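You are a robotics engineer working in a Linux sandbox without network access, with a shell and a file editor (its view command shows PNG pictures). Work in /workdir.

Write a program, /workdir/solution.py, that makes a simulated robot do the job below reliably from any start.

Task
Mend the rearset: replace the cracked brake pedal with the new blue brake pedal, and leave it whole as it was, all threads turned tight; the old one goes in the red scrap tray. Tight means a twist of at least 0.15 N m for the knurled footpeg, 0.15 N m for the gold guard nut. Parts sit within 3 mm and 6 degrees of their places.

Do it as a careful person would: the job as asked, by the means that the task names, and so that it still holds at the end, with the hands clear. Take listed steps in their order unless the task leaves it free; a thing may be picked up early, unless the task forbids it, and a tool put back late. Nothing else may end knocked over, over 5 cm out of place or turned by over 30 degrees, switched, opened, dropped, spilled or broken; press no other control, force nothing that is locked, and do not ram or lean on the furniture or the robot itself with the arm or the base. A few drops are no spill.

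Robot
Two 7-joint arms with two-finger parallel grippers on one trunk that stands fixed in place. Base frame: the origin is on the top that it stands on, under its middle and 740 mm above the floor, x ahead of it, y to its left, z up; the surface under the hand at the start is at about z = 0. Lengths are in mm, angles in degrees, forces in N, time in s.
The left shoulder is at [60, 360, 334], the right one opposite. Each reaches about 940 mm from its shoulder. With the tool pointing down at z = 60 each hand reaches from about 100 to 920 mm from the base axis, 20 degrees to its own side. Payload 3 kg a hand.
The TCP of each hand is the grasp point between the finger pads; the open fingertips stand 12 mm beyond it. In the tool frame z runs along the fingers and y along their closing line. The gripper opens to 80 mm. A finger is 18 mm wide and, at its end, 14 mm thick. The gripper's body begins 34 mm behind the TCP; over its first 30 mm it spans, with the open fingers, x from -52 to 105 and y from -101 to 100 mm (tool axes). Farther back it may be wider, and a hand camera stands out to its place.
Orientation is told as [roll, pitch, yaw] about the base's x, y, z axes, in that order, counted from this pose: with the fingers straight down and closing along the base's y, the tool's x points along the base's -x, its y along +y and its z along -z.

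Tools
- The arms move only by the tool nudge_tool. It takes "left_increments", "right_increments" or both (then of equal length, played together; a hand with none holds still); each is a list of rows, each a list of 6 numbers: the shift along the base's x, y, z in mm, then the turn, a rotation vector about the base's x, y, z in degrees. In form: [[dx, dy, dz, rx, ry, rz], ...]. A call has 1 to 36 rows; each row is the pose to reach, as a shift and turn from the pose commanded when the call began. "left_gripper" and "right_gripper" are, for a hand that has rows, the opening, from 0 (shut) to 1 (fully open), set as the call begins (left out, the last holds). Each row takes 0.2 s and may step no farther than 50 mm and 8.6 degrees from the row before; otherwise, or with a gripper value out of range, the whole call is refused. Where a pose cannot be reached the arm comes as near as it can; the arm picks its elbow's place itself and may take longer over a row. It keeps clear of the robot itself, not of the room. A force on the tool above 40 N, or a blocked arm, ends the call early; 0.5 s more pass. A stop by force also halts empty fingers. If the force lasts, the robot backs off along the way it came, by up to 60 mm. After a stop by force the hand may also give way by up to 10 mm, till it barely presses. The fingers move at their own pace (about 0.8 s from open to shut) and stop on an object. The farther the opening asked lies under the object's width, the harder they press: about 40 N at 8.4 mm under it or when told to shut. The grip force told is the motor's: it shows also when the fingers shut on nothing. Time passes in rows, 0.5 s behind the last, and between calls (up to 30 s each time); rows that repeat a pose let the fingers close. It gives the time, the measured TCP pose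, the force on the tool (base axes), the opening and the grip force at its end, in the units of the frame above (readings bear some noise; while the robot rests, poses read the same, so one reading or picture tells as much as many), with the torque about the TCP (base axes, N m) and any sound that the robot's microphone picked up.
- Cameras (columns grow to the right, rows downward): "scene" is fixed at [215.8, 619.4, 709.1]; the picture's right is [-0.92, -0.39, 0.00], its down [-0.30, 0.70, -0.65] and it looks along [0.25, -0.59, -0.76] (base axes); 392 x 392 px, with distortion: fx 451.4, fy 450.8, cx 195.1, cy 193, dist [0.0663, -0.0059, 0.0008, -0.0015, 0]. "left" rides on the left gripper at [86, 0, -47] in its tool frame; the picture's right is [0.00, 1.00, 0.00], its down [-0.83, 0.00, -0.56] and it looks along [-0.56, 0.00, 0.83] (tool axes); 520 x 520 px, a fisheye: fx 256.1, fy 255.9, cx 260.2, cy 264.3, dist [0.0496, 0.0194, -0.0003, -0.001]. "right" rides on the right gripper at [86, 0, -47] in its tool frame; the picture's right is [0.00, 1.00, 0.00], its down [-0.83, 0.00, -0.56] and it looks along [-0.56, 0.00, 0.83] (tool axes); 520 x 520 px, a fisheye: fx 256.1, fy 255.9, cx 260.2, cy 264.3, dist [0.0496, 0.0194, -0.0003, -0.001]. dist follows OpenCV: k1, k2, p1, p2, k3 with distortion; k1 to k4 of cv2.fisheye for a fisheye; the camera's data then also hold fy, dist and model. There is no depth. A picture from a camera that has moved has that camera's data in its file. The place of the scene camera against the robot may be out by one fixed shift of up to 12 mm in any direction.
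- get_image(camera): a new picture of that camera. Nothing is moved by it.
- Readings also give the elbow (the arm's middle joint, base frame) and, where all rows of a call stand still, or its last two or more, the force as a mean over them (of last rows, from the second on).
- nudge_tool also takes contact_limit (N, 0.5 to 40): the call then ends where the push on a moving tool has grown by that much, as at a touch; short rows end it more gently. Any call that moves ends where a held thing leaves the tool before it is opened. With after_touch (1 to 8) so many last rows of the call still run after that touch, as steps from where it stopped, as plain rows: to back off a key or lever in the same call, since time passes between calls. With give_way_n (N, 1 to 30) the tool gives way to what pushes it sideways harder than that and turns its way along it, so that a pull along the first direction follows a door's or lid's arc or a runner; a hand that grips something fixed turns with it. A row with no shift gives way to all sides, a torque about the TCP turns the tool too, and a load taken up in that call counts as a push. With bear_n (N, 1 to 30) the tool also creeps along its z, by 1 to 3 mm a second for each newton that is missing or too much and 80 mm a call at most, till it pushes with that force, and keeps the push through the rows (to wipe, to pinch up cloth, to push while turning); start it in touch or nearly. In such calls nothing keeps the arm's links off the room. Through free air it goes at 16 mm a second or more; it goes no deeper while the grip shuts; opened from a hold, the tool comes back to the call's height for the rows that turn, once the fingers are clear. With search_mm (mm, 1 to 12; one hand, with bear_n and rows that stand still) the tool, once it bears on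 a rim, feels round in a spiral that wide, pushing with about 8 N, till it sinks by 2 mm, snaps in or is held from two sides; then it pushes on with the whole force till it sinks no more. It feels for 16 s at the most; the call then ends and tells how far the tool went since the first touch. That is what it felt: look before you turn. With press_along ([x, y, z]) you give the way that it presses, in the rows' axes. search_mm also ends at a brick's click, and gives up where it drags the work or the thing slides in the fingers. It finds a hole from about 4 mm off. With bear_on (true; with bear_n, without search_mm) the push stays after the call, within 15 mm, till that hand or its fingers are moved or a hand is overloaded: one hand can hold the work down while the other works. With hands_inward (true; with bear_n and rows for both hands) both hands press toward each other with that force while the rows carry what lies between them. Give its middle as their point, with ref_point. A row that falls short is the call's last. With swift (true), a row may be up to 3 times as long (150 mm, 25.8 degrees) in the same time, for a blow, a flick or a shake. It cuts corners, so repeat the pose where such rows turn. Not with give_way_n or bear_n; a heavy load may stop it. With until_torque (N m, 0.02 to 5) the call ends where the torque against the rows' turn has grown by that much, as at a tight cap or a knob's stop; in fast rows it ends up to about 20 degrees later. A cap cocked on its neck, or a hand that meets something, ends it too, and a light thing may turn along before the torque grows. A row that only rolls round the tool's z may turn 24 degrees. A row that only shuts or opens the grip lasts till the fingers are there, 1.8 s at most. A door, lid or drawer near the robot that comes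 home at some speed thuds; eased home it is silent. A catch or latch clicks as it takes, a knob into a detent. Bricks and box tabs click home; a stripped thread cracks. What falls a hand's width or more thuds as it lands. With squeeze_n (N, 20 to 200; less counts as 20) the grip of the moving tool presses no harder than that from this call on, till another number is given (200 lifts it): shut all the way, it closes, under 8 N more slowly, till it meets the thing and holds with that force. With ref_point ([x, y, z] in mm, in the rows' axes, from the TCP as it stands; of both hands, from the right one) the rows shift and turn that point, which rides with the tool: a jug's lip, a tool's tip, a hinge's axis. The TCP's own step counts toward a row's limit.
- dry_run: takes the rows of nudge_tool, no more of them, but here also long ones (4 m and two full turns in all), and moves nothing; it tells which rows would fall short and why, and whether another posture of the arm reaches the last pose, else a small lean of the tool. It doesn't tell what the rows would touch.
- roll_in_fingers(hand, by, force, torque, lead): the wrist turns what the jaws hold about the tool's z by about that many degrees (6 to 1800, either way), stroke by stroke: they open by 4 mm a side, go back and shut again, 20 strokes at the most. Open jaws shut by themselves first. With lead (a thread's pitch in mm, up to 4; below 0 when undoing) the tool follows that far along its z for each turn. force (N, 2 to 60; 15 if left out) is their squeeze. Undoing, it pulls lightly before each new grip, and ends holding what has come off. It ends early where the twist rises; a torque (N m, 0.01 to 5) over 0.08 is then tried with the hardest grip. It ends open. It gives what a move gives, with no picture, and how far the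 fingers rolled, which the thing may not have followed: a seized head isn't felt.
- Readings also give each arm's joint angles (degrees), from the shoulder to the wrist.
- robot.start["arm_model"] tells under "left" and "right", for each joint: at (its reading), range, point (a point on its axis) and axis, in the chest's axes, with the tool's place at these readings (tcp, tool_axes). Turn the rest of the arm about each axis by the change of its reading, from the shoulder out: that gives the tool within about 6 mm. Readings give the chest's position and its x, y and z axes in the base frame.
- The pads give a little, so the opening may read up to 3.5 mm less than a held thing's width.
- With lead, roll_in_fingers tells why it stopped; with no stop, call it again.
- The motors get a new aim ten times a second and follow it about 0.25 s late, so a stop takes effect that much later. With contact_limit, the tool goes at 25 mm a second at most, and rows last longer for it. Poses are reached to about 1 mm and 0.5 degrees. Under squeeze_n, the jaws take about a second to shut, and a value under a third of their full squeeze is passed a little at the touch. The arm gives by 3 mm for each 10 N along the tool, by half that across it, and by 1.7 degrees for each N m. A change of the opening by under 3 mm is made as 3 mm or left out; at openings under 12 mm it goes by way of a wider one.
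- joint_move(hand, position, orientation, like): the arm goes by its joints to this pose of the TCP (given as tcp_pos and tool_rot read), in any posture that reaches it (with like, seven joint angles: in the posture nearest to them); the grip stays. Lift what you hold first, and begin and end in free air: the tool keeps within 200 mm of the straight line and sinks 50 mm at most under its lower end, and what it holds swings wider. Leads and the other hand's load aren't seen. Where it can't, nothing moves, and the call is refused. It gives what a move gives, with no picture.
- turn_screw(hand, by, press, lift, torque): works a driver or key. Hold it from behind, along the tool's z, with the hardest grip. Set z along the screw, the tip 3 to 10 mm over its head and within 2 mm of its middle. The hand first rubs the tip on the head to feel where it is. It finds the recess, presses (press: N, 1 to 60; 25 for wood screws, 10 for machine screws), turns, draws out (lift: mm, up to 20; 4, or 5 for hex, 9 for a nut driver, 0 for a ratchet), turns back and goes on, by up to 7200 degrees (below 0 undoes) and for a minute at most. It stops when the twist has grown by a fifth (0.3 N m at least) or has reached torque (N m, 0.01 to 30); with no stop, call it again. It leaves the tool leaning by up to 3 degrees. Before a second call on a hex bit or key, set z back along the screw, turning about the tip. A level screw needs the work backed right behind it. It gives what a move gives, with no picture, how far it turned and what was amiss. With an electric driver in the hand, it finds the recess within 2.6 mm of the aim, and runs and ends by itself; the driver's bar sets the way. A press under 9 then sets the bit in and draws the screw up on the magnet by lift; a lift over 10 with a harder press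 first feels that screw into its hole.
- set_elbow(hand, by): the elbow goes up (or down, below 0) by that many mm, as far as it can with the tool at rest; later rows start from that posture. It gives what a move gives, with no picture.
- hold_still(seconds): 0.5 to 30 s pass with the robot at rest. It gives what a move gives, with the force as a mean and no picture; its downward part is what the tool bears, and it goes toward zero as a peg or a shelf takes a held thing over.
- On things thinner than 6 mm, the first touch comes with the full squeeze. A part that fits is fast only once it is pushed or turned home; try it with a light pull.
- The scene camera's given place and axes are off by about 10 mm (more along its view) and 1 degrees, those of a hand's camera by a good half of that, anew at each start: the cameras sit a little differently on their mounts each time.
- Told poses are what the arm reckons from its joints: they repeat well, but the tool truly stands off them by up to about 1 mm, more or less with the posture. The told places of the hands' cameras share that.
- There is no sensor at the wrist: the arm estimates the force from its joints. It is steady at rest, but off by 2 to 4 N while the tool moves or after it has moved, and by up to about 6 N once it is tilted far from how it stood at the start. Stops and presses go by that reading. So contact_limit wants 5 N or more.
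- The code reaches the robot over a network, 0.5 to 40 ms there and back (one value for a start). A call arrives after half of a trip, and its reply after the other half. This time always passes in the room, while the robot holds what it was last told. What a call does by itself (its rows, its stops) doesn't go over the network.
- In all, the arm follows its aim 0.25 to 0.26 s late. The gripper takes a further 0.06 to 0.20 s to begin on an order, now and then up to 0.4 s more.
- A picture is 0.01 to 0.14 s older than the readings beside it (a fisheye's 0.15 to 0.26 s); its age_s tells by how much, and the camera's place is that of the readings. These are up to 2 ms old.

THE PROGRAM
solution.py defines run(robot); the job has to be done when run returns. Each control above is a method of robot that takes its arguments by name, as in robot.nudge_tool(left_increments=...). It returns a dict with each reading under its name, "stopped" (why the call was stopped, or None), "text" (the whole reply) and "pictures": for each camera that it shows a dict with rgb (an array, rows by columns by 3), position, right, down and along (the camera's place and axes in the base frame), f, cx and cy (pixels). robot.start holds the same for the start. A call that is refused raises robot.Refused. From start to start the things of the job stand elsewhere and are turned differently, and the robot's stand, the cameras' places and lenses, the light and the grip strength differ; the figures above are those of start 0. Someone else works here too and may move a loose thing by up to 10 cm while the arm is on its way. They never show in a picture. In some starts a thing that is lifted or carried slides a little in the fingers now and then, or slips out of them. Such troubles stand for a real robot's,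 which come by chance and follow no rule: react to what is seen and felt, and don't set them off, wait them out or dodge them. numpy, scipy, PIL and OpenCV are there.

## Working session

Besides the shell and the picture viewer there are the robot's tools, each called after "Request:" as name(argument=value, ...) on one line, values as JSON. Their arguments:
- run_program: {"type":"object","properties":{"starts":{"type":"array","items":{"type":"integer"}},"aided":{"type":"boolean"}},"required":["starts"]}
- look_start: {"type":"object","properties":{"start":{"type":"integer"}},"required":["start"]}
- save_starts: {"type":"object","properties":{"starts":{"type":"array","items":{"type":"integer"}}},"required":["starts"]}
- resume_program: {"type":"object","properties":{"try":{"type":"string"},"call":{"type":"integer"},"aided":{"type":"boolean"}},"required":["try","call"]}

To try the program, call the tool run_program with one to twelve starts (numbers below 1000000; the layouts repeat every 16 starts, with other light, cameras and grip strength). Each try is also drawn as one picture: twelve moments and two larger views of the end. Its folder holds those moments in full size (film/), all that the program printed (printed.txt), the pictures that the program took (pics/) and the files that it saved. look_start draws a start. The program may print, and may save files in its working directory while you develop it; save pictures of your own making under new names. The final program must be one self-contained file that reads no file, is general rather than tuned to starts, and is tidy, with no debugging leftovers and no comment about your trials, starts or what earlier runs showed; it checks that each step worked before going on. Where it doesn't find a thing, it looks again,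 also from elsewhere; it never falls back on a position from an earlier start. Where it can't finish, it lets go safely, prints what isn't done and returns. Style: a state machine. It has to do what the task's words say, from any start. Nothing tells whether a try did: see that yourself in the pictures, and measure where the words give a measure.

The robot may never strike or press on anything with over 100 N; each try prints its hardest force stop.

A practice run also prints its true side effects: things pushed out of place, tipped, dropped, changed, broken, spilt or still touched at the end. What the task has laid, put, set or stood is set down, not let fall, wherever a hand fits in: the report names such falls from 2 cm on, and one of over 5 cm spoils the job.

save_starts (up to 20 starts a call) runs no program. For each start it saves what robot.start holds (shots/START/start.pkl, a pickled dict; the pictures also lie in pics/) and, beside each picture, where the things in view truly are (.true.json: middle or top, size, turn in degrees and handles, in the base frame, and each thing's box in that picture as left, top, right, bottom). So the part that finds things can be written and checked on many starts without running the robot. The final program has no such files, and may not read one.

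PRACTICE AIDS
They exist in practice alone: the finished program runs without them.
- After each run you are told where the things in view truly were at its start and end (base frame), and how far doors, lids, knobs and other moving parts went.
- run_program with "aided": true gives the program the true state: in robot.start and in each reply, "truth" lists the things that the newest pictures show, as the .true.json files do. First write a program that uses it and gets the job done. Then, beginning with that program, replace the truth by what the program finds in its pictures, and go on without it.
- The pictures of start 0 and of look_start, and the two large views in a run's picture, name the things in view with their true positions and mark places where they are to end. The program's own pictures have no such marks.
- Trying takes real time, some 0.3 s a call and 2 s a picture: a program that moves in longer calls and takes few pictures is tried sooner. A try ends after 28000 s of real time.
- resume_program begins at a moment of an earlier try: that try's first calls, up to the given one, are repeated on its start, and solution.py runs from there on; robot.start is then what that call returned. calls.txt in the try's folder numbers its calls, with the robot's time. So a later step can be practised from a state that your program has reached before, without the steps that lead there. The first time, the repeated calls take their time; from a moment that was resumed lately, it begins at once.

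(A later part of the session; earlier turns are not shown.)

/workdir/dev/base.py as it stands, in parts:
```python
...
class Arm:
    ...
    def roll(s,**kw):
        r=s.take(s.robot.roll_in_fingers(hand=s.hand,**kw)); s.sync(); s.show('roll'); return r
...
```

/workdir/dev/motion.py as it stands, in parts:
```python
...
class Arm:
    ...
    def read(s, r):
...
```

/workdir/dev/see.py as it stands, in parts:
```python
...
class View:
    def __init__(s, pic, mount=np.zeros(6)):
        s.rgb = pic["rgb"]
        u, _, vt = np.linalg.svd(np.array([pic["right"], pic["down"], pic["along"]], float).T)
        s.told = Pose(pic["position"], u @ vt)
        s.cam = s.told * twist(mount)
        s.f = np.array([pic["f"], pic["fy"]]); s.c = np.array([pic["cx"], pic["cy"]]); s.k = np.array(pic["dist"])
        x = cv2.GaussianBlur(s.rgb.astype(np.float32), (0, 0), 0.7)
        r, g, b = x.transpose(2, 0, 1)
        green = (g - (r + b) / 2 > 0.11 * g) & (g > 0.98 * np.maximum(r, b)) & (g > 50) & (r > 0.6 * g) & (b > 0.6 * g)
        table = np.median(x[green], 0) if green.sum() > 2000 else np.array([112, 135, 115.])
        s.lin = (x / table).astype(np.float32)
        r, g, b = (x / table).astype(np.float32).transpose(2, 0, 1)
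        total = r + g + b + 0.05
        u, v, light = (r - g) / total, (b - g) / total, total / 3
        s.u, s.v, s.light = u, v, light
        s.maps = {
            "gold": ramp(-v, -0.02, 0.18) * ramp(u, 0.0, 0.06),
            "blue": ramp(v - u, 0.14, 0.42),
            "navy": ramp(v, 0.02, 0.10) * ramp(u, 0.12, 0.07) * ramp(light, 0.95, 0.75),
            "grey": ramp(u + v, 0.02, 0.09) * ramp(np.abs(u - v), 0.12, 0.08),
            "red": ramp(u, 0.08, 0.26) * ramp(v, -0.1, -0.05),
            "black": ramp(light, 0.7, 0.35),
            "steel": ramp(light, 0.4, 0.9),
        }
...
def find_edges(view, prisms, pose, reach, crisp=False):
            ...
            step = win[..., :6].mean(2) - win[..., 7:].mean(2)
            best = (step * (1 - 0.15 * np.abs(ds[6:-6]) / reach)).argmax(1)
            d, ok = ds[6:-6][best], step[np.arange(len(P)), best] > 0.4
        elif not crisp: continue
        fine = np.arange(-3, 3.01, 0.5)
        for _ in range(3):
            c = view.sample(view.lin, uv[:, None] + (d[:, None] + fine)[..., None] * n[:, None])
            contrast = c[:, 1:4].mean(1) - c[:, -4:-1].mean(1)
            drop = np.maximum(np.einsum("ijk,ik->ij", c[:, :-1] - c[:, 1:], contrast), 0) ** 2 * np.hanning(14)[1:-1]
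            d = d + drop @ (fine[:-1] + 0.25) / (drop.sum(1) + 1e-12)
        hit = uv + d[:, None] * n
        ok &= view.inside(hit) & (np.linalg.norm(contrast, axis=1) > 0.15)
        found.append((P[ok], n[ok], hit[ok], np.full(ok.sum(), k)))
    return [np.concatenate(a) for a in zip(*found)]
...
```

```bash
mkdir -p /workdir/src; cd /workdir; cat > src/a_geometry.py <<'E'
"""Mend the rearset: swap the cracked brake pedal for the blue one.

The hand cameras are calibrated on the jig. Footpeg, nuts and heel guard are taken off and
parked on free table, the old pedal is laid in the scrap tray, and all is built up again
round the new pedal. The footpeg comes off first and goes on last, as it stands in the way
of a hand that turns the nuts.

Lengths are in mm, angles in degrees. The "hand frame" has its origin at the TCP and is
parallel to the base frame when the tool's roll, pitch and yaw are zero.
"""
import math

import cv2
import numpy as np
from scipy.optimize import least_squares
from scipy.spatial.transform import Rotation


class Trouble(Exception):
    """A step did not go as it should."""


# ---------------------------------------------------------------------------- geometry

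def wrap(angle):
    return (angle + 180.0) % 360.0 - 180.0


def ramp(value, zero, one):
    return np.clip((value - zero) / (one - zero), 0, 1)


class Pose:
    """A rigid transform."""

    def __init__(self, p, R):
        self.p, self.R = np.array(p, float), R

    @staticmethod
    def at(x=0.0, y=0.0, z=0.0, roll=0.0, pitch=0.0, yaw=0.0):
        return Pose([x, y, z], Rotation.from_euler("xyz", [roll, pitch, yaw], degrees=True).as_matrix())

    def __call__(self, points):
        return np.asarray(points, float) @ self.R.T + self.p

    def __mul__(self, other):
        return Pose(self(other.p), self.R @ other.R)

    def inverse(self):
        return Pose(-self.p @ self.R, self.R.T)

    def moved(self, step):
        """Shifted by step[:3] and turned about its own origin by the rotation vector step[3:]."""
        return Pose(self.p + step[:3], Rotation.from_rotvec(step[3:], degrees=True).as_matrix() @ self.R)

    def shifted(self, x=0.0, y=0.0, z=0.0):
        return Pose(self.p + [x, y, z], self.R)

    @property
    def angles(self):
        return Rotation.from_matrix(self.R).as_euler("xyz", degrees=True)

    @property
    def yaw(self):
        return math.degrees(math.atan2(self.R[1, 0], self.R[0, 0]))

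    @property
    def tilt(self):
        return math.degrees(math.acos(np.clip(self.R[2, 2], -1, 1)))


class Prism:
    """An upright prism; its outline runs anticlockwise round the circles (x, y, radius).

    colour names the class of pixels that it shows as (None: any edge will do). Shiny sides
    mirror what is round them, so only the rim of the face in view is trusted for fine work.
    """

    def __init__(self, circles, z0, z1, colour=None, shiny=False, step=1.5):
        self.z0, self.z1, self.colour, self.shiny, self.step = z0, z1, colour, shiny, step
        circles = np.array(circles, float)
        if len(circles) == 1:
            starts, ends = [0.0], [2 * math.pi]
        else:
            dx, dy, dr = (np.roll(circles, -1, 0) - circles).T
            ends = np.arctan2(dy, dx) - np.arccos(-dr / np.hypot(dx, dy))
            starts = np.roll(ends, 1)
            ends = starts + (ends - starts) % (2 * math.pi)
        arcs = []
        for (x, y, radius), start, end in zip(circles, starts, ends):
            t = np.linspace(start, end, 64)
            arcs.append(np.c_[x + radius * np.cos(t), y + radius * np.sin(t)])
        line = np.vstack(arcs + [arcs[0][:1]])
        run = np.r_[0, np.cumsum(np.linalg.norm(np.diff(line, axis=0), axis=1))]
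        t = np.linspace(0, run[-1], max(24, int(run[-1] / step)), endpoint=False)
        self.ring = np.c_[np.interp(t, run, line[:, 0]), np.interp(t, run, line[:, 1])]
        along = np.roll(self.ring, -1, 0) - np.roll(self.ring, 1, 0)
        self.along = np.c_[along / np.linalg.norm(along, axis=1)[:, None], np.zeros(len(t))]
        self.outward = np.cross(self.along, [0, 0, 1.0])

    def level(self, z):
        return np.c_[self.ring, np.full(len(self.ring), z)]

    def corners(self):
        return np.vstack([self.level(self.z0), self.level(self.z1)])

    def silhouette(self, eye, fine=False):
        """Points of the outline as seen from eye, with their tangents and outward normals."""
        up = np.array([0, 0, 1.0])
        facing = ((eye - self.level(0)) * self.outward).sum(1) > 0
        top, bottom = facing != (eye[2] > self.z1), facing != (eye[2] < self.z0)
        if fine and self.shiny and not self.z0 < eye[2] < self.z1:
            sight = self.level(self.z1) - eye
            narrow = np.abs((sight * self.outward).sum(1) / sight[:, 2]) * (self.z1 - self.z0) < 0.4
            rim, none = ~facing | narrow, np.zeros_like(facing)
            top, bottom = (rim, none) if eye[2] > self.z1 else (none, rim)
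            facing = none
        points = [self.level(self.z1)[top], self.level(self.z0)[bottom]]
        tangents = [self.along[top], self.along[bottom]]
        outward = [self.outward[top] + up, self.outward[bottom] - up]
        heights = np.arange(self.z0 + self.step, self.z1 - self.step / 2, self.step)
        for i in np.flatnonzero(facing != np.roll(facing, 1)):
            points.append(np.r_[self.ring[i], 0] + heights[:, None] * up)
            tangents.append(np.tile(up, (len(heights), 1)))
            outward.append(np.tile(self.outward[i], (len(heights), 1)))
        points, tangents, outward = np.vstack(points), np.vstack(tangents), np.vstack(outward)
        normals = np.cross(tangents, points - eye)
        normals *= (np.sign((normals * outward).sum(1)) / np.linalg.norm(normals, axis=1))[:, None]
        return points, tangents, normals


def disc(x, y, radius, z0, z1, colour=None, **kind):
    return Prism([(x, y, radius)], z0, z1, colour, **kind)


def slab(x0, x1, y0, y1, z0, z1, colour=None, radius=2.0, **kind):
    corners = [(x1 - radius, y0 + radius), (x1 - radius, y1 - radius),
               (x0 + radius, y1 - radius), (x0 + radius, y0 + radius)]
    return Prism([(x, y, radius) for x, y in corners], z0, z1, colour, **kind)


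def block_points(x0, x1, y0, y1, z, step=9.0):
    """A grid of points over a level rectangle."""
    xs = np.linspace(x0, x1, math.ceil(abs(x1 - x0) / step) + 1)
    ys = np.linspace(y0, y1, math.ceil(abs(y1 - y0) / step) + 1)
    return np.array([(x, y, z) for x in xs for y in ys])


E
cat > src/b_things.py <<'E'
# ---------------------------------------------------------------------------- the things
# The jig's frame: origin on the table under the pedal's pivot, x along the fitted pedal.

STUDS = ((-74.0, 46.0), (-24.0, 52.0))
PLATE = slab(-110.2, 110.2, -58.1, 102.1, 2.1, 5.9, "navy", step=4)
PLATE_BOLTS = [disc(x, y, 4.4, 10.9, 11.1, "steel") for x in (-99.3, 99.3) for y in (-47.15, 91.15)]
BRACKET_BOLTS = [disc(6.1, 66.1, 5.6, 34.4, 34.6, "steel"), disc(50.25, 75.1, 5.6, 34.4, 34.6, "steel")]
FITTED_NUTS = [disc(x, y, 11, 63.5, 72.9, "gold", step=2) for x, y in STUDS]
JIG_BODY = [slab(-110, 110, -58, 102, 0, 12), slab(-92, 66, -20, 90, 0, 36), slab(-82, -16, -8, 100, 0, 55),
            disc(0, 0, 8, 0, 61)] + [disc(x, y, 4, 0, 70) for x, y in STUDS]
TRAY_RIM = slab(-75, 75, -115, 115, 29, 30, "red", radius=14, step=4)
TRAY_BODY = slab(-75, 75, -115, 115, 0, 30)
TRAY_FLOOR = 4.0


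def pedal_shape(colour):
    knee, toe = (60.3, -15.9, 7.4), (123.0, -7.7, 8.7)
    return [Prism([(-46, 6, 8.9), (0, 0, 13.1)], 0, 12, colour, shiny=True),
            Prism([(0, 0, 15.0), knee], 0, 12, colour, shiny=True),
            Prism([knee, toe], 0, 12, colour, shiny=True),
            disc(0, 0, 14.8, 0, 14.3, colour, shiny=True),
            disc(*toe[:2], 6.8, 12, 45.4, colour, shiny=True),
            disc(-46, 6, 3.4, 11.9, 12, step=0.5)]


class Part:
    """A loose part. Its frame has the origin on its underside, below the place to grip.

    shape is what the cameras look for, body what the hand must keep clear of. grips are
    poses of the hand in the part's frame, seat is the part's place in the jig's frame, entry
    the height of its underside where it meets the tip of its stud, marks the holes that must
    meet the studs, and width the reading of jaws that hold it.
    """
    pitch = None
    spare_grips = ()

    def __init__(self, name, seat):
        self.name, self.seat = name, seat
        self.pose, self.place = None, "jig"


def all_round(x, y, z):
    return [Pose.at(x, y, z, yaw=yaw) for yaw in range(0, 360, 15)]


class Footpeg(Part):
    shape = [disc(0, 0, 12.5, 72.8, 78.6, "black")]
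    body = [disc(0, 0, 13.5, 0, 80)]
    grips, marks = all_round(0, 0, 56), [(0, 0, 0)]
    width, entry, pitch, turns = 23.0, 61.0, 1.5, 4.7


class Nut(Part):
    shape = [disc(0, 0, 11, 4.5, 13.9, "gold")]
    body = [disc(0, 0, 11, 0, 15)]
    grips, marks = all_round(0, 0, 15.0), [(0, 0, 0)]
    width, entry, pitch, turns = 20.0, 70.0, 1.0, 6.2


class Guard(Part):
    outline = [(-11.7, 46.4, 16.8), (-11.9, -1.5, 11.7), (12.2, -3.5, 11.7), (40.8, 51.0, 13.1)]
    marks = [(-10, 43, 0), (40, 49, 0)]
    shape = [Prism(outline, 0, 4.5, "grey", shiny=True)] + [disc(x, y, 3.4, 4.4, 4.5, step=0.5) for x, y, _ in marks]
    body = [Prism(outline, 0, 5), slab(-16, 16, -6, 6, 5, 19)]
    grips = [Pose.at(z=19), Pose.at(z=19, yaw=180)]
    width, entry = 11.3, 70.0


class Pedal(Part):
    marks = [(-46, 6, 0), (0, 0, 0)]
    body = pedal_shape(None)[:5]
    grips = [Pose.at(z=14, yaw=-8), Pose.at(z=14, yaw=172)]
    spare_grips = all_round(123.0, -7.7, 36)
    width, entry = 29.3, 48.0

    def __init__(self, name, colour):
        super().__init__(name, Pose.at(z=31))
        self.shape = pedal_shape(colour)


E
cat > src/c_vision.py <<'E'
# ---------------------------------------------------------------------------- seeing

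def camera_pose(picture):
    left, _, right = np.linalg.svd(np.array([picture["right"], picture["down"], picture["along"]], float).T)
    return Pose(picture["position"], left @ right)


class View:
    """A fisheye picture, its colours taken relative to the green of the table."""

    def __init__(self, picture, mount):
        self.told = camera_pose(picture)
        self.camera = self.told * mount
        self.focal = np.array([picture["f"], picture["fy"]])
        self.centre = np.array([picture["cx"], picture["cy"]])
        self.lens = picture["dist"]
        image = cv2.GaussianBlur(np.asarray(picture["rgb"], np.float32), (0, 0), 0.7)
        r, g, b = image.transpose(2, 0, 1)
        green = (2 * g - r - b > 0.22 * g) & (g > 0.98 * np.maximum(r, b)) & (np.minimum(r, b) > 0.6 * g) & (g > 50)
        table = np.median(image[green], 0) if green.sum() > 2000 else [112, 135, 115]
        self.image = image / np.float32(table)
        r, g, b = self.image.transpose(2, 0, 1)
        light = (r + g + b + 0.05) / 3
        u, v = (r - g) / (3 * light), (b - g) / (3 * light)
        self.classes = {
            "table": ramp(u + v, 0.07, 0.04) * ramp(np.abs(u - v), 0.09, 0.06) * ramp(light, 0.3, 0.4),
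            "gold": ramp(v, 0.02, -0.18) * ramp(u, 0.0, 0.06),
            "blue": ramp(v - u, 0.14, 0.42),
            "navy": ramp(v, 0.02, 0.10) * ramp(u, 0.12, 0.07) * ramp(light, 0.95, 0.75),
            "grey": ramp(u + v, 0.02, 0.09) * ramp(np.abs(u - v), 0.12, 0.08) * ramp(light, 0.5, 0.7),
            "red": ramp(u, 0.10, 0.30) * ramp(v, -0.1, -0.05),
            "rust": ramp(u, 0.08, 0.18) * ramp(u, 0.52, 0.38) * ramp(v, -0.1, -0.05),
            "black": ramp(light, 0.75, 0.45) * ramp(np.abs(u - v), 0.2, 0.12),
            "steel": ramp(light, 0.4, 0.9),
        }

    def stretch(self, angle):
        return 1 + sum(k * angle ** (2 * i + 2) for i, k in enumerate(self.lens))

    def project(self, points, camera=None):
        camera = camera or self.camera
        q = (np.asarray(points, float) - camera.p) @ camera.R
        off = np.hypot(q[..., 0], q[..., 1]) + 1e-9
        angle = np.arctan2(off, q[..., 2])
        return q[..., :2] * (angle * self.stretch(angle) / off)[..., None] * self.focal + self.centre

    def shows(self, pixels, rim=4):
        size = np.array(self.image.shape[1::-1]) - 1
        return (((pixels > rim) & (pixels < size - rim)).all(-1)
                & (np.linalg.norm(pixels - self.centre, axis=-1) < 1.14 * self.focal[0] - rim))

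    @staticmethod
    def sample(image, pixels):
        pixels = pixels.astype(np.float32)
        return cv2.remap(image, pixels[..., 0], pixels[..., 1], cv2.INTER_LINEAR)

    def from_above(self, colour, xs, ys, z):
        """The class map on a level grid: rows along y, columns along x."""
        x, y = np.meshgrid(xs, ys)
        pixels = self.project(np.stack([x, y, np.full(x.shape, z)], -1))
        return self.sample(self.classes[colour], pixels) * self.shows(pixels)

    def edges(self, prisms, pose, reach, fine):
        """Looks for the outline within reach pixels of where pose puts it.

        Returns the model's points, the normals in the picture, the pixels found, and how many
        points were in view.
        """
        eye = pose.inverse()(self.camera.p)
        found, in_view = [(np.zeros((0, 3)), np.zeros((0, 2)), np.zeros((0, 2)))], 0
        for prism in prisms:
            points, tangents, outward = prism.silhouette(eye, fine)
            if not len(points) or not (fine or prism.colour):
                continue
            pixels = self.project(pose(points))
            along = self.project(pose(points + 0.1 * tangents)) - pixels
            normals = np.c_[along[:, 1], -along[:, 0]] / (np.linalg.norm(along, axis=1)[:, None] + 1e-9)
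            normals *= np.sign((normals * (self.project(pose(points + 0.1 * outward)) - pixels)).sum(1))[:, None]
            good = self.shows(pixels)
            in_view += good.sum()
            if prism.colour:
                offsets = np.arange(-reach - 3, reach + 3.1, 0.5)
                profile = self.sample(self.classes[prism.colour], pixels[:, None] + offsets[:, None] * normals[:, None])
                windows = np.lib.stride_tricks.sliding_window_view(profile, 13, axis=1)
                fall = windows[..., :6].mean(2) - windows[..., 7:].mean(2)
                best = (fall * (1 - 0.15 * np.abs(offsets[6:-6]) / reach)).argmax(1)
                pixels = pixels + offsets[6:-6][best, None] * normals
                good &= fall[np.arange(len(best)), best] > 0.4
            offsets = np.arange(-3, 3.1, 0.5)
            for _ in range(3):
                profile = self.sample(self.image, pixels[:, None] + offsets[:, None] * normals[:, None])
                contrast = profile[:, 1:4].mean(1) - profile[:, -4:-1].mean(1)
                fall = np.einsum("ijk,ik->ij", profile[:, :-1] - profile[:, 1:], contrast)
                weights = np.maximum(fall, 0) ** 2 * np.hanning(14)[1:-1]
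                pixels = pixels + (weights @ (offsets[:-1] + 0.25) / (weights.sum(1) + 1e-12))[:, None] * normals
            good &= self.shows(pixels) & (np.linalg.norm(contrast, axis=1) > 0.15)
            found.append((points[good], normals[good], pixels[good]))
        return (*(np.concatenate(column) for column in zip(*found)), in_view)

    def misfit(self, edges, pose, camera=None):
        points, normals, pixels, _ = edges
        return ((pixels - self.project(pose(points), camera)) * normals).sum(1)


LEVEL = (0, 1, 5)


def fit(views, prisms, pose, free=LEVEL, reaches=(12, 7, 4, 2, 2, 2)):
    """Fits the free ones of x, y, z and the three turns. Returns the pose and the share of outline that agrees."""
    def step(values):
        full = np.zeros(6)
        full[list(free)] = values
        return pose.moved(full)

    def misfits(values):
        trial = step(values)
        return np.concatenate([view.misfit(found, trial) for view, found in zip(views, edges)] + [0.1 * values])

    for reach in reaches:
        edges = [view.edges(prisms, pose, reach, fine=reach <= 2) for view in views]
        result = least_squares(misfits, np.zeros(len(free)), loss="cauchy", f_scale=max(0.4, reach / 5))
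        pose = step(result.x)
    agreeing = (np.abs(result.fun[:-len(free)]) < 1.0).sum()
    return pose, agreeing / max(20, sum(found[3] for found in edges))


def match(view, prisms, centre, radius, yaws, z=0.0, allowed=None, cell=2.5):
    """Slides the prisms' top faces over the picture, as seen from above. Returns the best pose and its score."""
    groups = {}
    for prism in prisms:
        if prism.colour:
            groups.setdefault(prism.colour, []).append(prism)
    half = int(max(np.linalg.norm(prism.ring, axis=1).max() for prism in prisms) / cell) + 5
    count = int(radius / cell)
    offsets = np.arange(-count - half, count + half + 1) * cell
    maps = {colour: view.from_above(colour, centre[0] + offsets, centre[1] + offsets, z + group[0].z1)
            for colour, group in groups.items()}
    x, y = np.meshgrid(centre[0] + offsets[half:-half], centre[1] + offsets[half:-half])
    barred = np.zeros(x.shape, bool) if allowed is None else ~allowed(np.stack([x, y], -1))
    best_pose, best_score = None, -np.inf
    for yaw in yaws:
        score = 0
        for colour, group in groups.items():
            inside = np.zeros((2 * half + 1,) * 2, np.uint8)
            for prism in group:
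                ring = Pose.at(yaw=yaw)(prism.level(0))[:, :2] / cell + half
                cv2.fillPoly(inside, [np.round(ring).astype(np.int32)], 1)
            around = cv2.dilate(inside, np.ones((7, 7), np.uint8)) - inside
            template = (inside / inside.sum() - around / around.sum()).astype(np.float32)
            score = score + cv2.matchTemplate(maps[colour], template, cv2.TM_CCORR) / len(groups)
        score[barred] = -1
        i = np.unravel_index(score.argmax(), score.shape)
        if score[i] > best_score:
            best_pose, best_score = Pose.at(x[i], y[i], z, yaw=yaw), score[i]
    return best_pose, best_score


def calibrate(views, mount, jig):
    """Fits the camera's true place on its hand and the jig's pose to pictures of the whole rearset."""
    def unpack(values):
        return mount * Pose.at(*values[:6]), jig.moved(np.r_[values[6:8], 0, 0, 0, values[8]])

    def misfits(values):
        trial_mount, trial_jig = unpack(values)
        return np.concatenate([view.misfit(found, trial_jig, view.told * trial_mount)
                               for view, found in zip(views, edges)] + [0.1 * values])

    for reach in (25, 16, 10, 6, 3, 2, 2):
        prisms = [PLATE] + FITTED_NUTS + (PLATE_BOLTS + BRACKET_BOLTS if reach < 8 else [])
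        edges = [view.edges(prisms, jig, reach, fine=False) for view in views]
        result = least_squares(misfits, np.zeros(9), loss="cauchy", f_scale=max(0.4, reach / 5))
        mount, jig = unpack(result.x)
        for view in views:
            view.camera = view.told * mount
    return mount, jig, (np.abs(result.fun) < 1.0).sum() / max(1, sum(found[3] for found in edges))


E
cat > /tmp/t6.py <<'E'
import pickle,time
exec(''.join(open('/workdir/src/%s.py'%n).read() for n in ('a_geometry','b_things','c_vision')))
np.set_printoptions(suppress=True,linewidth=200)
def load(f,m=Pose.at()):
    d=pickle.load(open(f,'rb')); v=View(d['pic'],m); v.d=d; return v
for st in (1,4,7,9,10,15):
    sv=[load(f'runs/011_start{st}/Ls{k}.pkl') for k in range(3)]
    T={t['name']:t for t in sv[0].d['truth'] if 'centre' in t}; t0=time.time()
    jig,sc=match(sv[0],[PLATE]+FITTED_NUTS,(260,0),260,range(0,360,5),cell=4)
    print(st,'jig',jig.p,jig.yaw,sc,T['knurled footpeg']['centre'],T['knurled footpeg']['yaw'],round(time.time()-t0,1))
    m,j,q=calibrate(sv,Pose.at(),jig); print('  survey',m.p.round(2),m.angles.round(2),j.p.round(2),round(j.yaw,2),round(q,2))
    vs=sv+[load(f'runs/011_start{st}/Lc{k}.pkl',m) for k in (0,1,2,3,5)]
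    m,j,q=calibrate(vs,m,j); print('  all   ',m.p.round(2),m.angles.round(2),j.p.round(2),round(j.yaw,2),round(q,2),round(time.time()-t0,1))
    for name,sh in (('blue brake pedal',pedal_shape('blue')),('red scrap tray',[TRAY_RIM])):
        p,sc=match(sv[0],sh,(280,0),380,range(0,360,6),cell=3); p2,q=fit(sv,sh,p)
        print('  ',name,p.p,round(p.yaw),round(sc,2),p2([38.5,-4,0] if name[0]=='b' else [0,0,0]).round(1),round(p2.yaw,1),round(q,2),T[name]['centre'],T[name]['yaw'],round(time.time()-t0,1))
E
python3 /tmp/t6.py
```

```text
1 jig [228.  36.   0.] -100.0 0.5369625 [228.0, 39.0, 87.0] -98.0 0.1
  survey [ -1.82   3.67 -16.81] [-0.42  0.15  0.03] [228.12  39.     0.  ] -97.82 0.87
  all    [ -1.44   3.37 -16.77] [-0.47  0.11 -0.01] [228.18  38.91   0.  ] -97.84 0.83 0.7
   blue brake pedal [ 118. -219.    0.] 6 0.77 [ 152.7 -221.7    0. ] 3.9 0.72 [152.0, -222.0, 23.0] 4.0 0.9
   red scrap tray [319. 261.   0.] 84 0.71 [319.3 260.5   0. ] 81.9 0.44 [320.0, 269.0, 15.0] -98.0 1.0
4 jig [ 248. -108.    0.] -80.00000000000003 0.61793727 [252.0, -103.0, 87.0] -81.0 0.1
  survey [3.07 1.12 2.26] [-0.19  0.02 -0.27] [ 252.7  -103.78    0.  ] -80.47 0.87
  all    [3.16 0.13 1.75] [-0.35 -0.   -0.22] [ 252.59 -103.6     0.  ] -80.52 0.83 0.9
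   blue brake pedal [ 427. -183.    0.] -102 0.79 [ 418.2 -222.4    0. ] -100.1 0.75 [417.0, -222.0, 23.0] -100.0 1.1
   red scrap tray [274. 141.   0.] 102 0.9 [272.7 140.7   0. ] 99.6 0.87 [271.0, 143.0, 15.0] -81.0 1.2
7 jig [180. -12.   0.] -95.0 0.5229764 [178.0, -6.0, 87.0] -96.0 0.1
  survey [ 4.52  1.81 -9.36] [-0.32  0.17 -0.19] [177.36  -4.99   0.  ] -96.08 0.86
  all    [ 4.26  0.93 -9.42] [-0.46  0.22 -0.18] [177.43  -5.01   0.  ] -96.1 0.82 0.7
   blue brake pedal [ 328. -117.    0.] 66 0.8 [348.2 -86.1   0. ] 63.7 0.79 [348.0, -87.0, 23.0] 64.0 0.9
   red scrap tray [262. 222.   0.] 84 0.81 [264.2 225.1   0. ] 84.0 0.6 [263.0, 227.0, 15.0] -96.0 1.0
9 jig [ 168. -128.    0.] -105.00000000000001 0.6185353 [176.0, -133.0, 87.0] -102.0 0.1
  survey [2.54 7.09 5.18] [-0.24 -0.52 -0.07] [ 178.38 -132.69    0.  ] -101.9 0.85
  all    [1.93 5.98 5.08] [-0.37 -0.51  0.05] [ 177.88 -132.48    0.  ] -102.03 0.81 0.7
   blue brake pedal [ 244. -360.    0.] 72 0.83 [ 259.7 -329.5    0. ] 71.0 0.72 [258.0, -330.0, 23.0] 71.0 0.9
   red scrap tray [286.  90.   0.] -102 0.95 [286.1  88.8   0. ] -101.8 0.64 [285.0, 90.0, 15.0] -102.0 1.0
10 jig [240.  60.   0.] -90.00000000000001 0.57104564 [235.0, 65.0, 87.0] -92.0 0.1
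  survey [-1.47 -0.09 -4.88] [ 0.02 -0.18  0.37] [235.84  64.73   0.  ] -92.24 0.83
  all    [-1.25 -0.97 -5.34] [-0.15 -0.22  0.31] [235.85  64.57   0.  ] -92.24 0.8 0.7
   blue brake pedal [ 331. -261.    0.] 96 0.85 [ 333.1 -225.1    0. ] 96.2 0.73 [332.0, -225.0, 23.0] 96.0 0.9
   red scrap tray [304. 303.   0.] -90 0.68 [304.4 289.9   0. ] -92.2 0.44 [305.0, 302.0, 15.0] -92.0 1.0
15 jig [200.  48.   0.] -90.00000000000001 0.5426632 [202.0, 42.0, 87.0] -90.0 0.1
  survey [-7.25  1.23  4.32] [ 0.31 -0.07  0.49] [202.44  42.62   0.  ] -89.86 0.77
  all    [-8.18  2.03  4.07] [0.39 0.11 0.36] [201.98  42.36   0.  ] -89.75 0.78 0.7
   blue brake pedal [ 220. -180.    0.] -90 0.77 [ 215.9 -221.7    0. ] -88.1 0.7 [215.0, -221.0, 23.0] -88.0 0.9
   red scrap tray [262. 282.   0.] -90 0.7 [261.4 271.7   0. ] -89.7 0.45 [261.0, 282.0, 15.0] -90.0 1.0
```

```bash
cd /workdir && ls && ls src dev runs && cat src/a_geometry.py && cat src/b_things.py
```

```text
dev
pics
runs
shots
solution.py
src
start0
dev:
ba.py
base.py
mont.py
motion.py
pm.py
see.py
vis.py

runs:
002_start0
003_start0
004_start0
005_start0
006_start0
007_start0
008_start0
009_start0
010_start0
011_start1
011_start10
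011_start15
011_start4
011_start7
011_start9

src:
a_geometry.py
b_things.py
c_vision.py
"""Mend the rearset: swap the cracked brake pedal for the blue one.

The hand cameras are calibrated on the jig. Footpeg, nuts and heel guard are taken off and
parked on free table, the old pedal is laid in the scrap tray, and all is built up again
round the new pedal. The footpeg comes off first and goes on last, as it stands in the way
of a hand that turns the nuts.

Lengths are in mm, angles in degrees. The "hand frame" has its origin at the TCP and is
parallel to the base frame when the tool's roll, pitch and yaw are zero.
"""
import math

import cv2
import numpy as np
from scipy.optimize import least_squares
from scipy.spatial.transform import Rotation


class Trouble(Exception):
    """A step did not go as it should."""


# ---------------------------------------------------------------------------- geometry

def wrap(angle):
    return (angle + 180.0) % 360.0 - 180.0


def ramp(value, zero, one):
    return np.clip((value - zero) / (one - zero), 0, 1)


class Pose:
    """A rigid transform."""

    def __init__(self, p, R):
        self.p, self.R = np.array(p, float), R

    @staticmethod
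    def at(x=0.0, y=0.0, z=0.0, roll=0.0, pitch=0.0, yaw=0.0):
        return Pose([x, y, z], Rotation.from_euler("xyz", [roll, pitch, yaw], degrees=True).as_matrix())

    def __call__(self, points):
        return np.asarray(points, float) @ self.R.T + self.p

    def __mul__(self, other):
        return Pose(self(other.p), self.R @ other.R)

    def inverse(self):
        return Pose(-self.p @ self.R, self.R.T)

    def moved(self, step):
        """Shifted by step[:3] and turned about its own origin by the rotation vector step[3:]."""
        return Pose(self.p + step[:3], Rotation.from_rotvec(step[3:], degrees=True).as_matrix() @ self.R)

    def shifted(self, x=0.0, y=0.0, z=0.0):
        return Pose(self.p + [x, y, z], self.R)

    @property
    def angles(self):
        return Rotation.from_matrix(self.R).as_euler("xyz", degrees=True)

    @property
    def yaw(self):
        return math.degrees(math.atan2(self.R[1, 0], self.R[0, 0]))

    @property
    def tilt(self):
        return math.degrees(math.acos(np.clip(self.R[2, 2], -1, 1)))


class Prism:
    """An upright prism; its outline runs anticlockwise round the circles (x, y, radius).

    colour names the class of pixels that it shows as (None: any edge will do). Shiny sides
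    mirror what is round them, so only the rim of the face in view is trusted for fine work.
    """

    def __init__(self, circles, z0, z1, colour=None, shiny=False, step=1.5):
        self.z0, self.z1, self.colour, self.shiny, self.step = z0, z1, colour, shiny, step
        circles = np.array(circles, float)
        if len(circles) == 1:
            starts, ends = [0.0], [2 * math.pi]
        else:
            dx, dy, dr = (np.roll(circles, -1, 0) - circles).T
            ends = np.arctan2(dy, dx) - np.arccos(-dr / np.hypot(dx, dy))
            starts = np.roll(ends, 1)
            ends = starts + (ends - starts) % (2 * math.pi)
        arcs = []
        for (x, y, radius), start, end in zip(circles, starts, ends):
            t = np.linspace(start, end, 64)
            arcs.append(np.c_[x + radius * np.cos(t), y + radius * np.sin(t)])
        line = np.vstack(arcs + [arcs[0][:1]])
        run = np.r_[0, np.cumsum(np.linalg.norm(np.diff(line, axis=0), axis=1))]
        t = np.linspace(0, run[-1], max(24, int(run[-1] / step)), endpoint=False)
        self.ring = np.c_[np.interp(t, run, line[:, 0]), np.interp(t, run, line[:, 1])]
        along = np.roll(self.ring, -1, 0) - np.roll(self.ring, 1, 0)
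        self.along = np.c_[along / np.linalg.norm(along, axis=1)[:, None], np.zeros(len(t))]
        self.outward = np.cross(self.along, [0, 0, 1.0])

    def level(self, z):
        return np.c_[self.ring, np.full(len(self.ring), z)]

    def corners(self):
        return np.vstack([self.level(self.z0), self.level(self.z1)])

    def silhouette(self, eye, fine=False):
        """Points of the outline as seen from eye, with their tangents and outward normals."""
        up = np.array([0, 0, 1.0])
        facing = ((eye - self.level(0)) * self.outward).sum(1) > 0
        top, bottom = facing != (eye[2] > self.z1), facing != (eye[2] < self.z0)
        if fine and self.shiny and not self.z0 < eye[2] < self.z1:
            sight = self.level(self.z1) - eye
            narrow = np.abs((sight * self.outward).sum(1) / sight[:, 2]) * (self.z1 - self.z0) < 0.4
            rim, none = ~facing | narrow, np.zeros_like(facing)
            top, bottom = (rim, none) if eye[2] > self.z1 else (none, rim)
            facing = none
        points = [self.level(self.z1)[top], self.level(self.z0)[bottom]]
        tangents = [self.along[top], self.along[bottom]]
        outward = [self.outward[top] + up, self.outward[bottom] - up]
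        heights = np.arange(self.z0 + self.step, self.z1 - self.step / 2, self.step)
        for i in np.flatnonzero(facing != np.roll(facing, 1)):
            points.append(np.r_[self.ring[i], 0] + heights[:, None] * up)
            tangents.append(np.tile(up, (len(heights), 1)))
            outward.append(np.tile(self.outward[i], (len(heights), 1)))
        points, tangents, outward = np.vstack(points), np.vstack(tangents), np.vstack(outward)
        normals = np.cross(tangents, points - eye)
        normals *= (np.sign((normals * outward).sum(1)) / np.linalg.norm(normals, axis=1))[:, None]
        return points, tangents, normals


def disc(x, y, radius, z0, z1, colour=None, **kind):
    return Prism([(x, y, radius)], z0, z1, colour, **kind)


def slab(x0, x1, y0, y1, z0, z1, colour=None, radius=2.0, **kind):
    corners = [(x1 - radius, y0 + radius), (x1 - radius, y1 - radius),
               (x0 + radius, y1 - radius), (x0 + radius, y0 + radius)]
    return Prism([(x, y, radius) for x, y in corners], z0, z1, colour, **kind)


def block_points(x0, x1, y0, y1, z, step=9.0):
    """A grid of points over a level rectangle."""
    xs = np.linspace(x0, x1, math.ceil(abs(x1 - x0) / step) + 1)
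    ys = np.linspace(y0, y1, math.ceil(abs(y1 - y0) / step) + 1)
    return np.array([(x, y, z) for x in xs for y in ys])


# ---------------------------------------------------------------------------- the things
# The jig's frame: origin on the table under the pedal's pivot, x along the fitted pedal.

STUDS = ((-74.0, 46.0), (-24.0, 52.0))
PLATE = slab(-110.2, 110.2, -58.1, 102.1, 2.1, 5.9, "navy", step=4)
PLATE_BOLTS = [disc(x, y, 4.4, 10.9, 11.1, "steel") for x in (-99.3, 99.3) for y in (-47.15, 91.15)]
BRACKET_BOLTS = [disc(6.1, 66.1, 5.6, 34.4, 34.6, "steel"), disc(50.25, 75.1, 5.6, 34.4, 34.6, "steel")]
FITTED_NUTS = [disc(x, y, 11, 63.5, 72.9, "gold", step=2) for x, y in STUDS]
JIG_BODY = [slab(-110, 110, -58, 102, 0, 12), slab(-92, 66, -20, 90, 0, 36), slab(-82, -16, -8, 100, 0, 55),
            disc(0, 0, 8, 0, 61)] + [disc(x, y, 4, 0, 70) for x, y in STUDS]
TRAY_RIM = slab(-75, 75, -115, 115, 29, 30, "red", radius=14, step=4)
TRAY_BODY = slab(-75, 75, -115, 115, 0, 30)
TRAY_FLOOR = 4.0


def pedal_shape(colour):
    knee, toe = (60.3, -15.9, 7.4), (123.0, -7.7, 8.7)
    return [Prism([(-46, 6, 8.9), (0, 0, 13.1)], 0, 12, colour, shiny=True),
            Prism([(0, 0, 15.0), knee], 0, 12, colour, shiny=True),
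            Prism([knee, toe], 0, 12, colour, shiny=True),
            disc(0, 0, 14.8, 0, 14.3, colour, shiny=True),
            disc(*toe[:2], 6.8, 12, 45.4, colour, shiny=True),
            disc(-46, 6, 3.4, 11.9, 12, step=0.5)]


class Part:
    """A loose part. Its frame has the origin on its underside, below the place to grip.

    shape is what the cameras look for, body what the hand must keep clear of. grips are
    poses of the hand in the part's frame, seat is the part's place in the jig's frame, entry
    the height of its underside where it meets the tip of its stud, marks the holes that must
    meet the studs, and width the reading of jaws that hold it.
    """
    pitch = None
    spare_grips = ()

    def __init__(self, name, seat):
        self.name, self.seat = name, seat
        self.pose, self.place = None, "jig"


def all_round(x, y, z):
    return [Pose.at(x, y, z, yaw=yaw) for yaw in range(0, 360, 15)]


class Footpeg(Part):
    shape = [disc(0, 0, 12.5, 72.8, 78.6, "black")]
    body = [disc(0, 0, 13.5, 0, 80)]
    grips, marks = all_round(0, 0, 56), [(0, 0, 0)]
    width, entry, pitch, turns = 23.0, 61.0, 1.5, 4.7


class Nut(Part):
    shape = [disc(0, 0, 11, 4.5, 13.9, "gold")]
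    body = [disc(0, 0, 11, 0, 15)]
    grips, marks = all_round(0, 0, 15.0), [(0, 0, 0)]
    width, entry, pitch, turns = 20.0, 70.0, 1.0, 6.2


class Guard(Part):
    outline = [(-11.7, 46.4, 16.8), (-11.9, -1.5, 11.7), (12.2, -3.5, 11.7), (40.8, 51.0, 13.1)]
    marks = [(-10, 43, 0), (40, 49, 0)]
    shape = [Prism(outline, 0, 4.5, "grey", shiny=True)] + [disc(x, y, 3.4, 4.4, 4.5, step=0.5) for x, y, _ in marks]
    body = [Prism(outline, 0, 5), slab(-16, 16, -6, 6, 5, 19)]
    grips = [Pose.at(z=19), Pose.at(z=19, yaw=180)]
    width, entry = 11.3, 70.0


class Pedal(Part):
    marks = [(-46, 6, 0), (0, 0, 0)]
    body = pedal_shape(None)[:5]
    grips = [Pose.at(z=14, yaw=-8), Pose.at(z=14, yaw=172)]
    spare_grips = all_round(123.0, -7.7, 36)
    width, entry = 29.3, 48.0

    def __init__(self, name, colour):
        super().__init__(name, Pose.at(z=31))
        self.shape = pedal_shape(colour)
```

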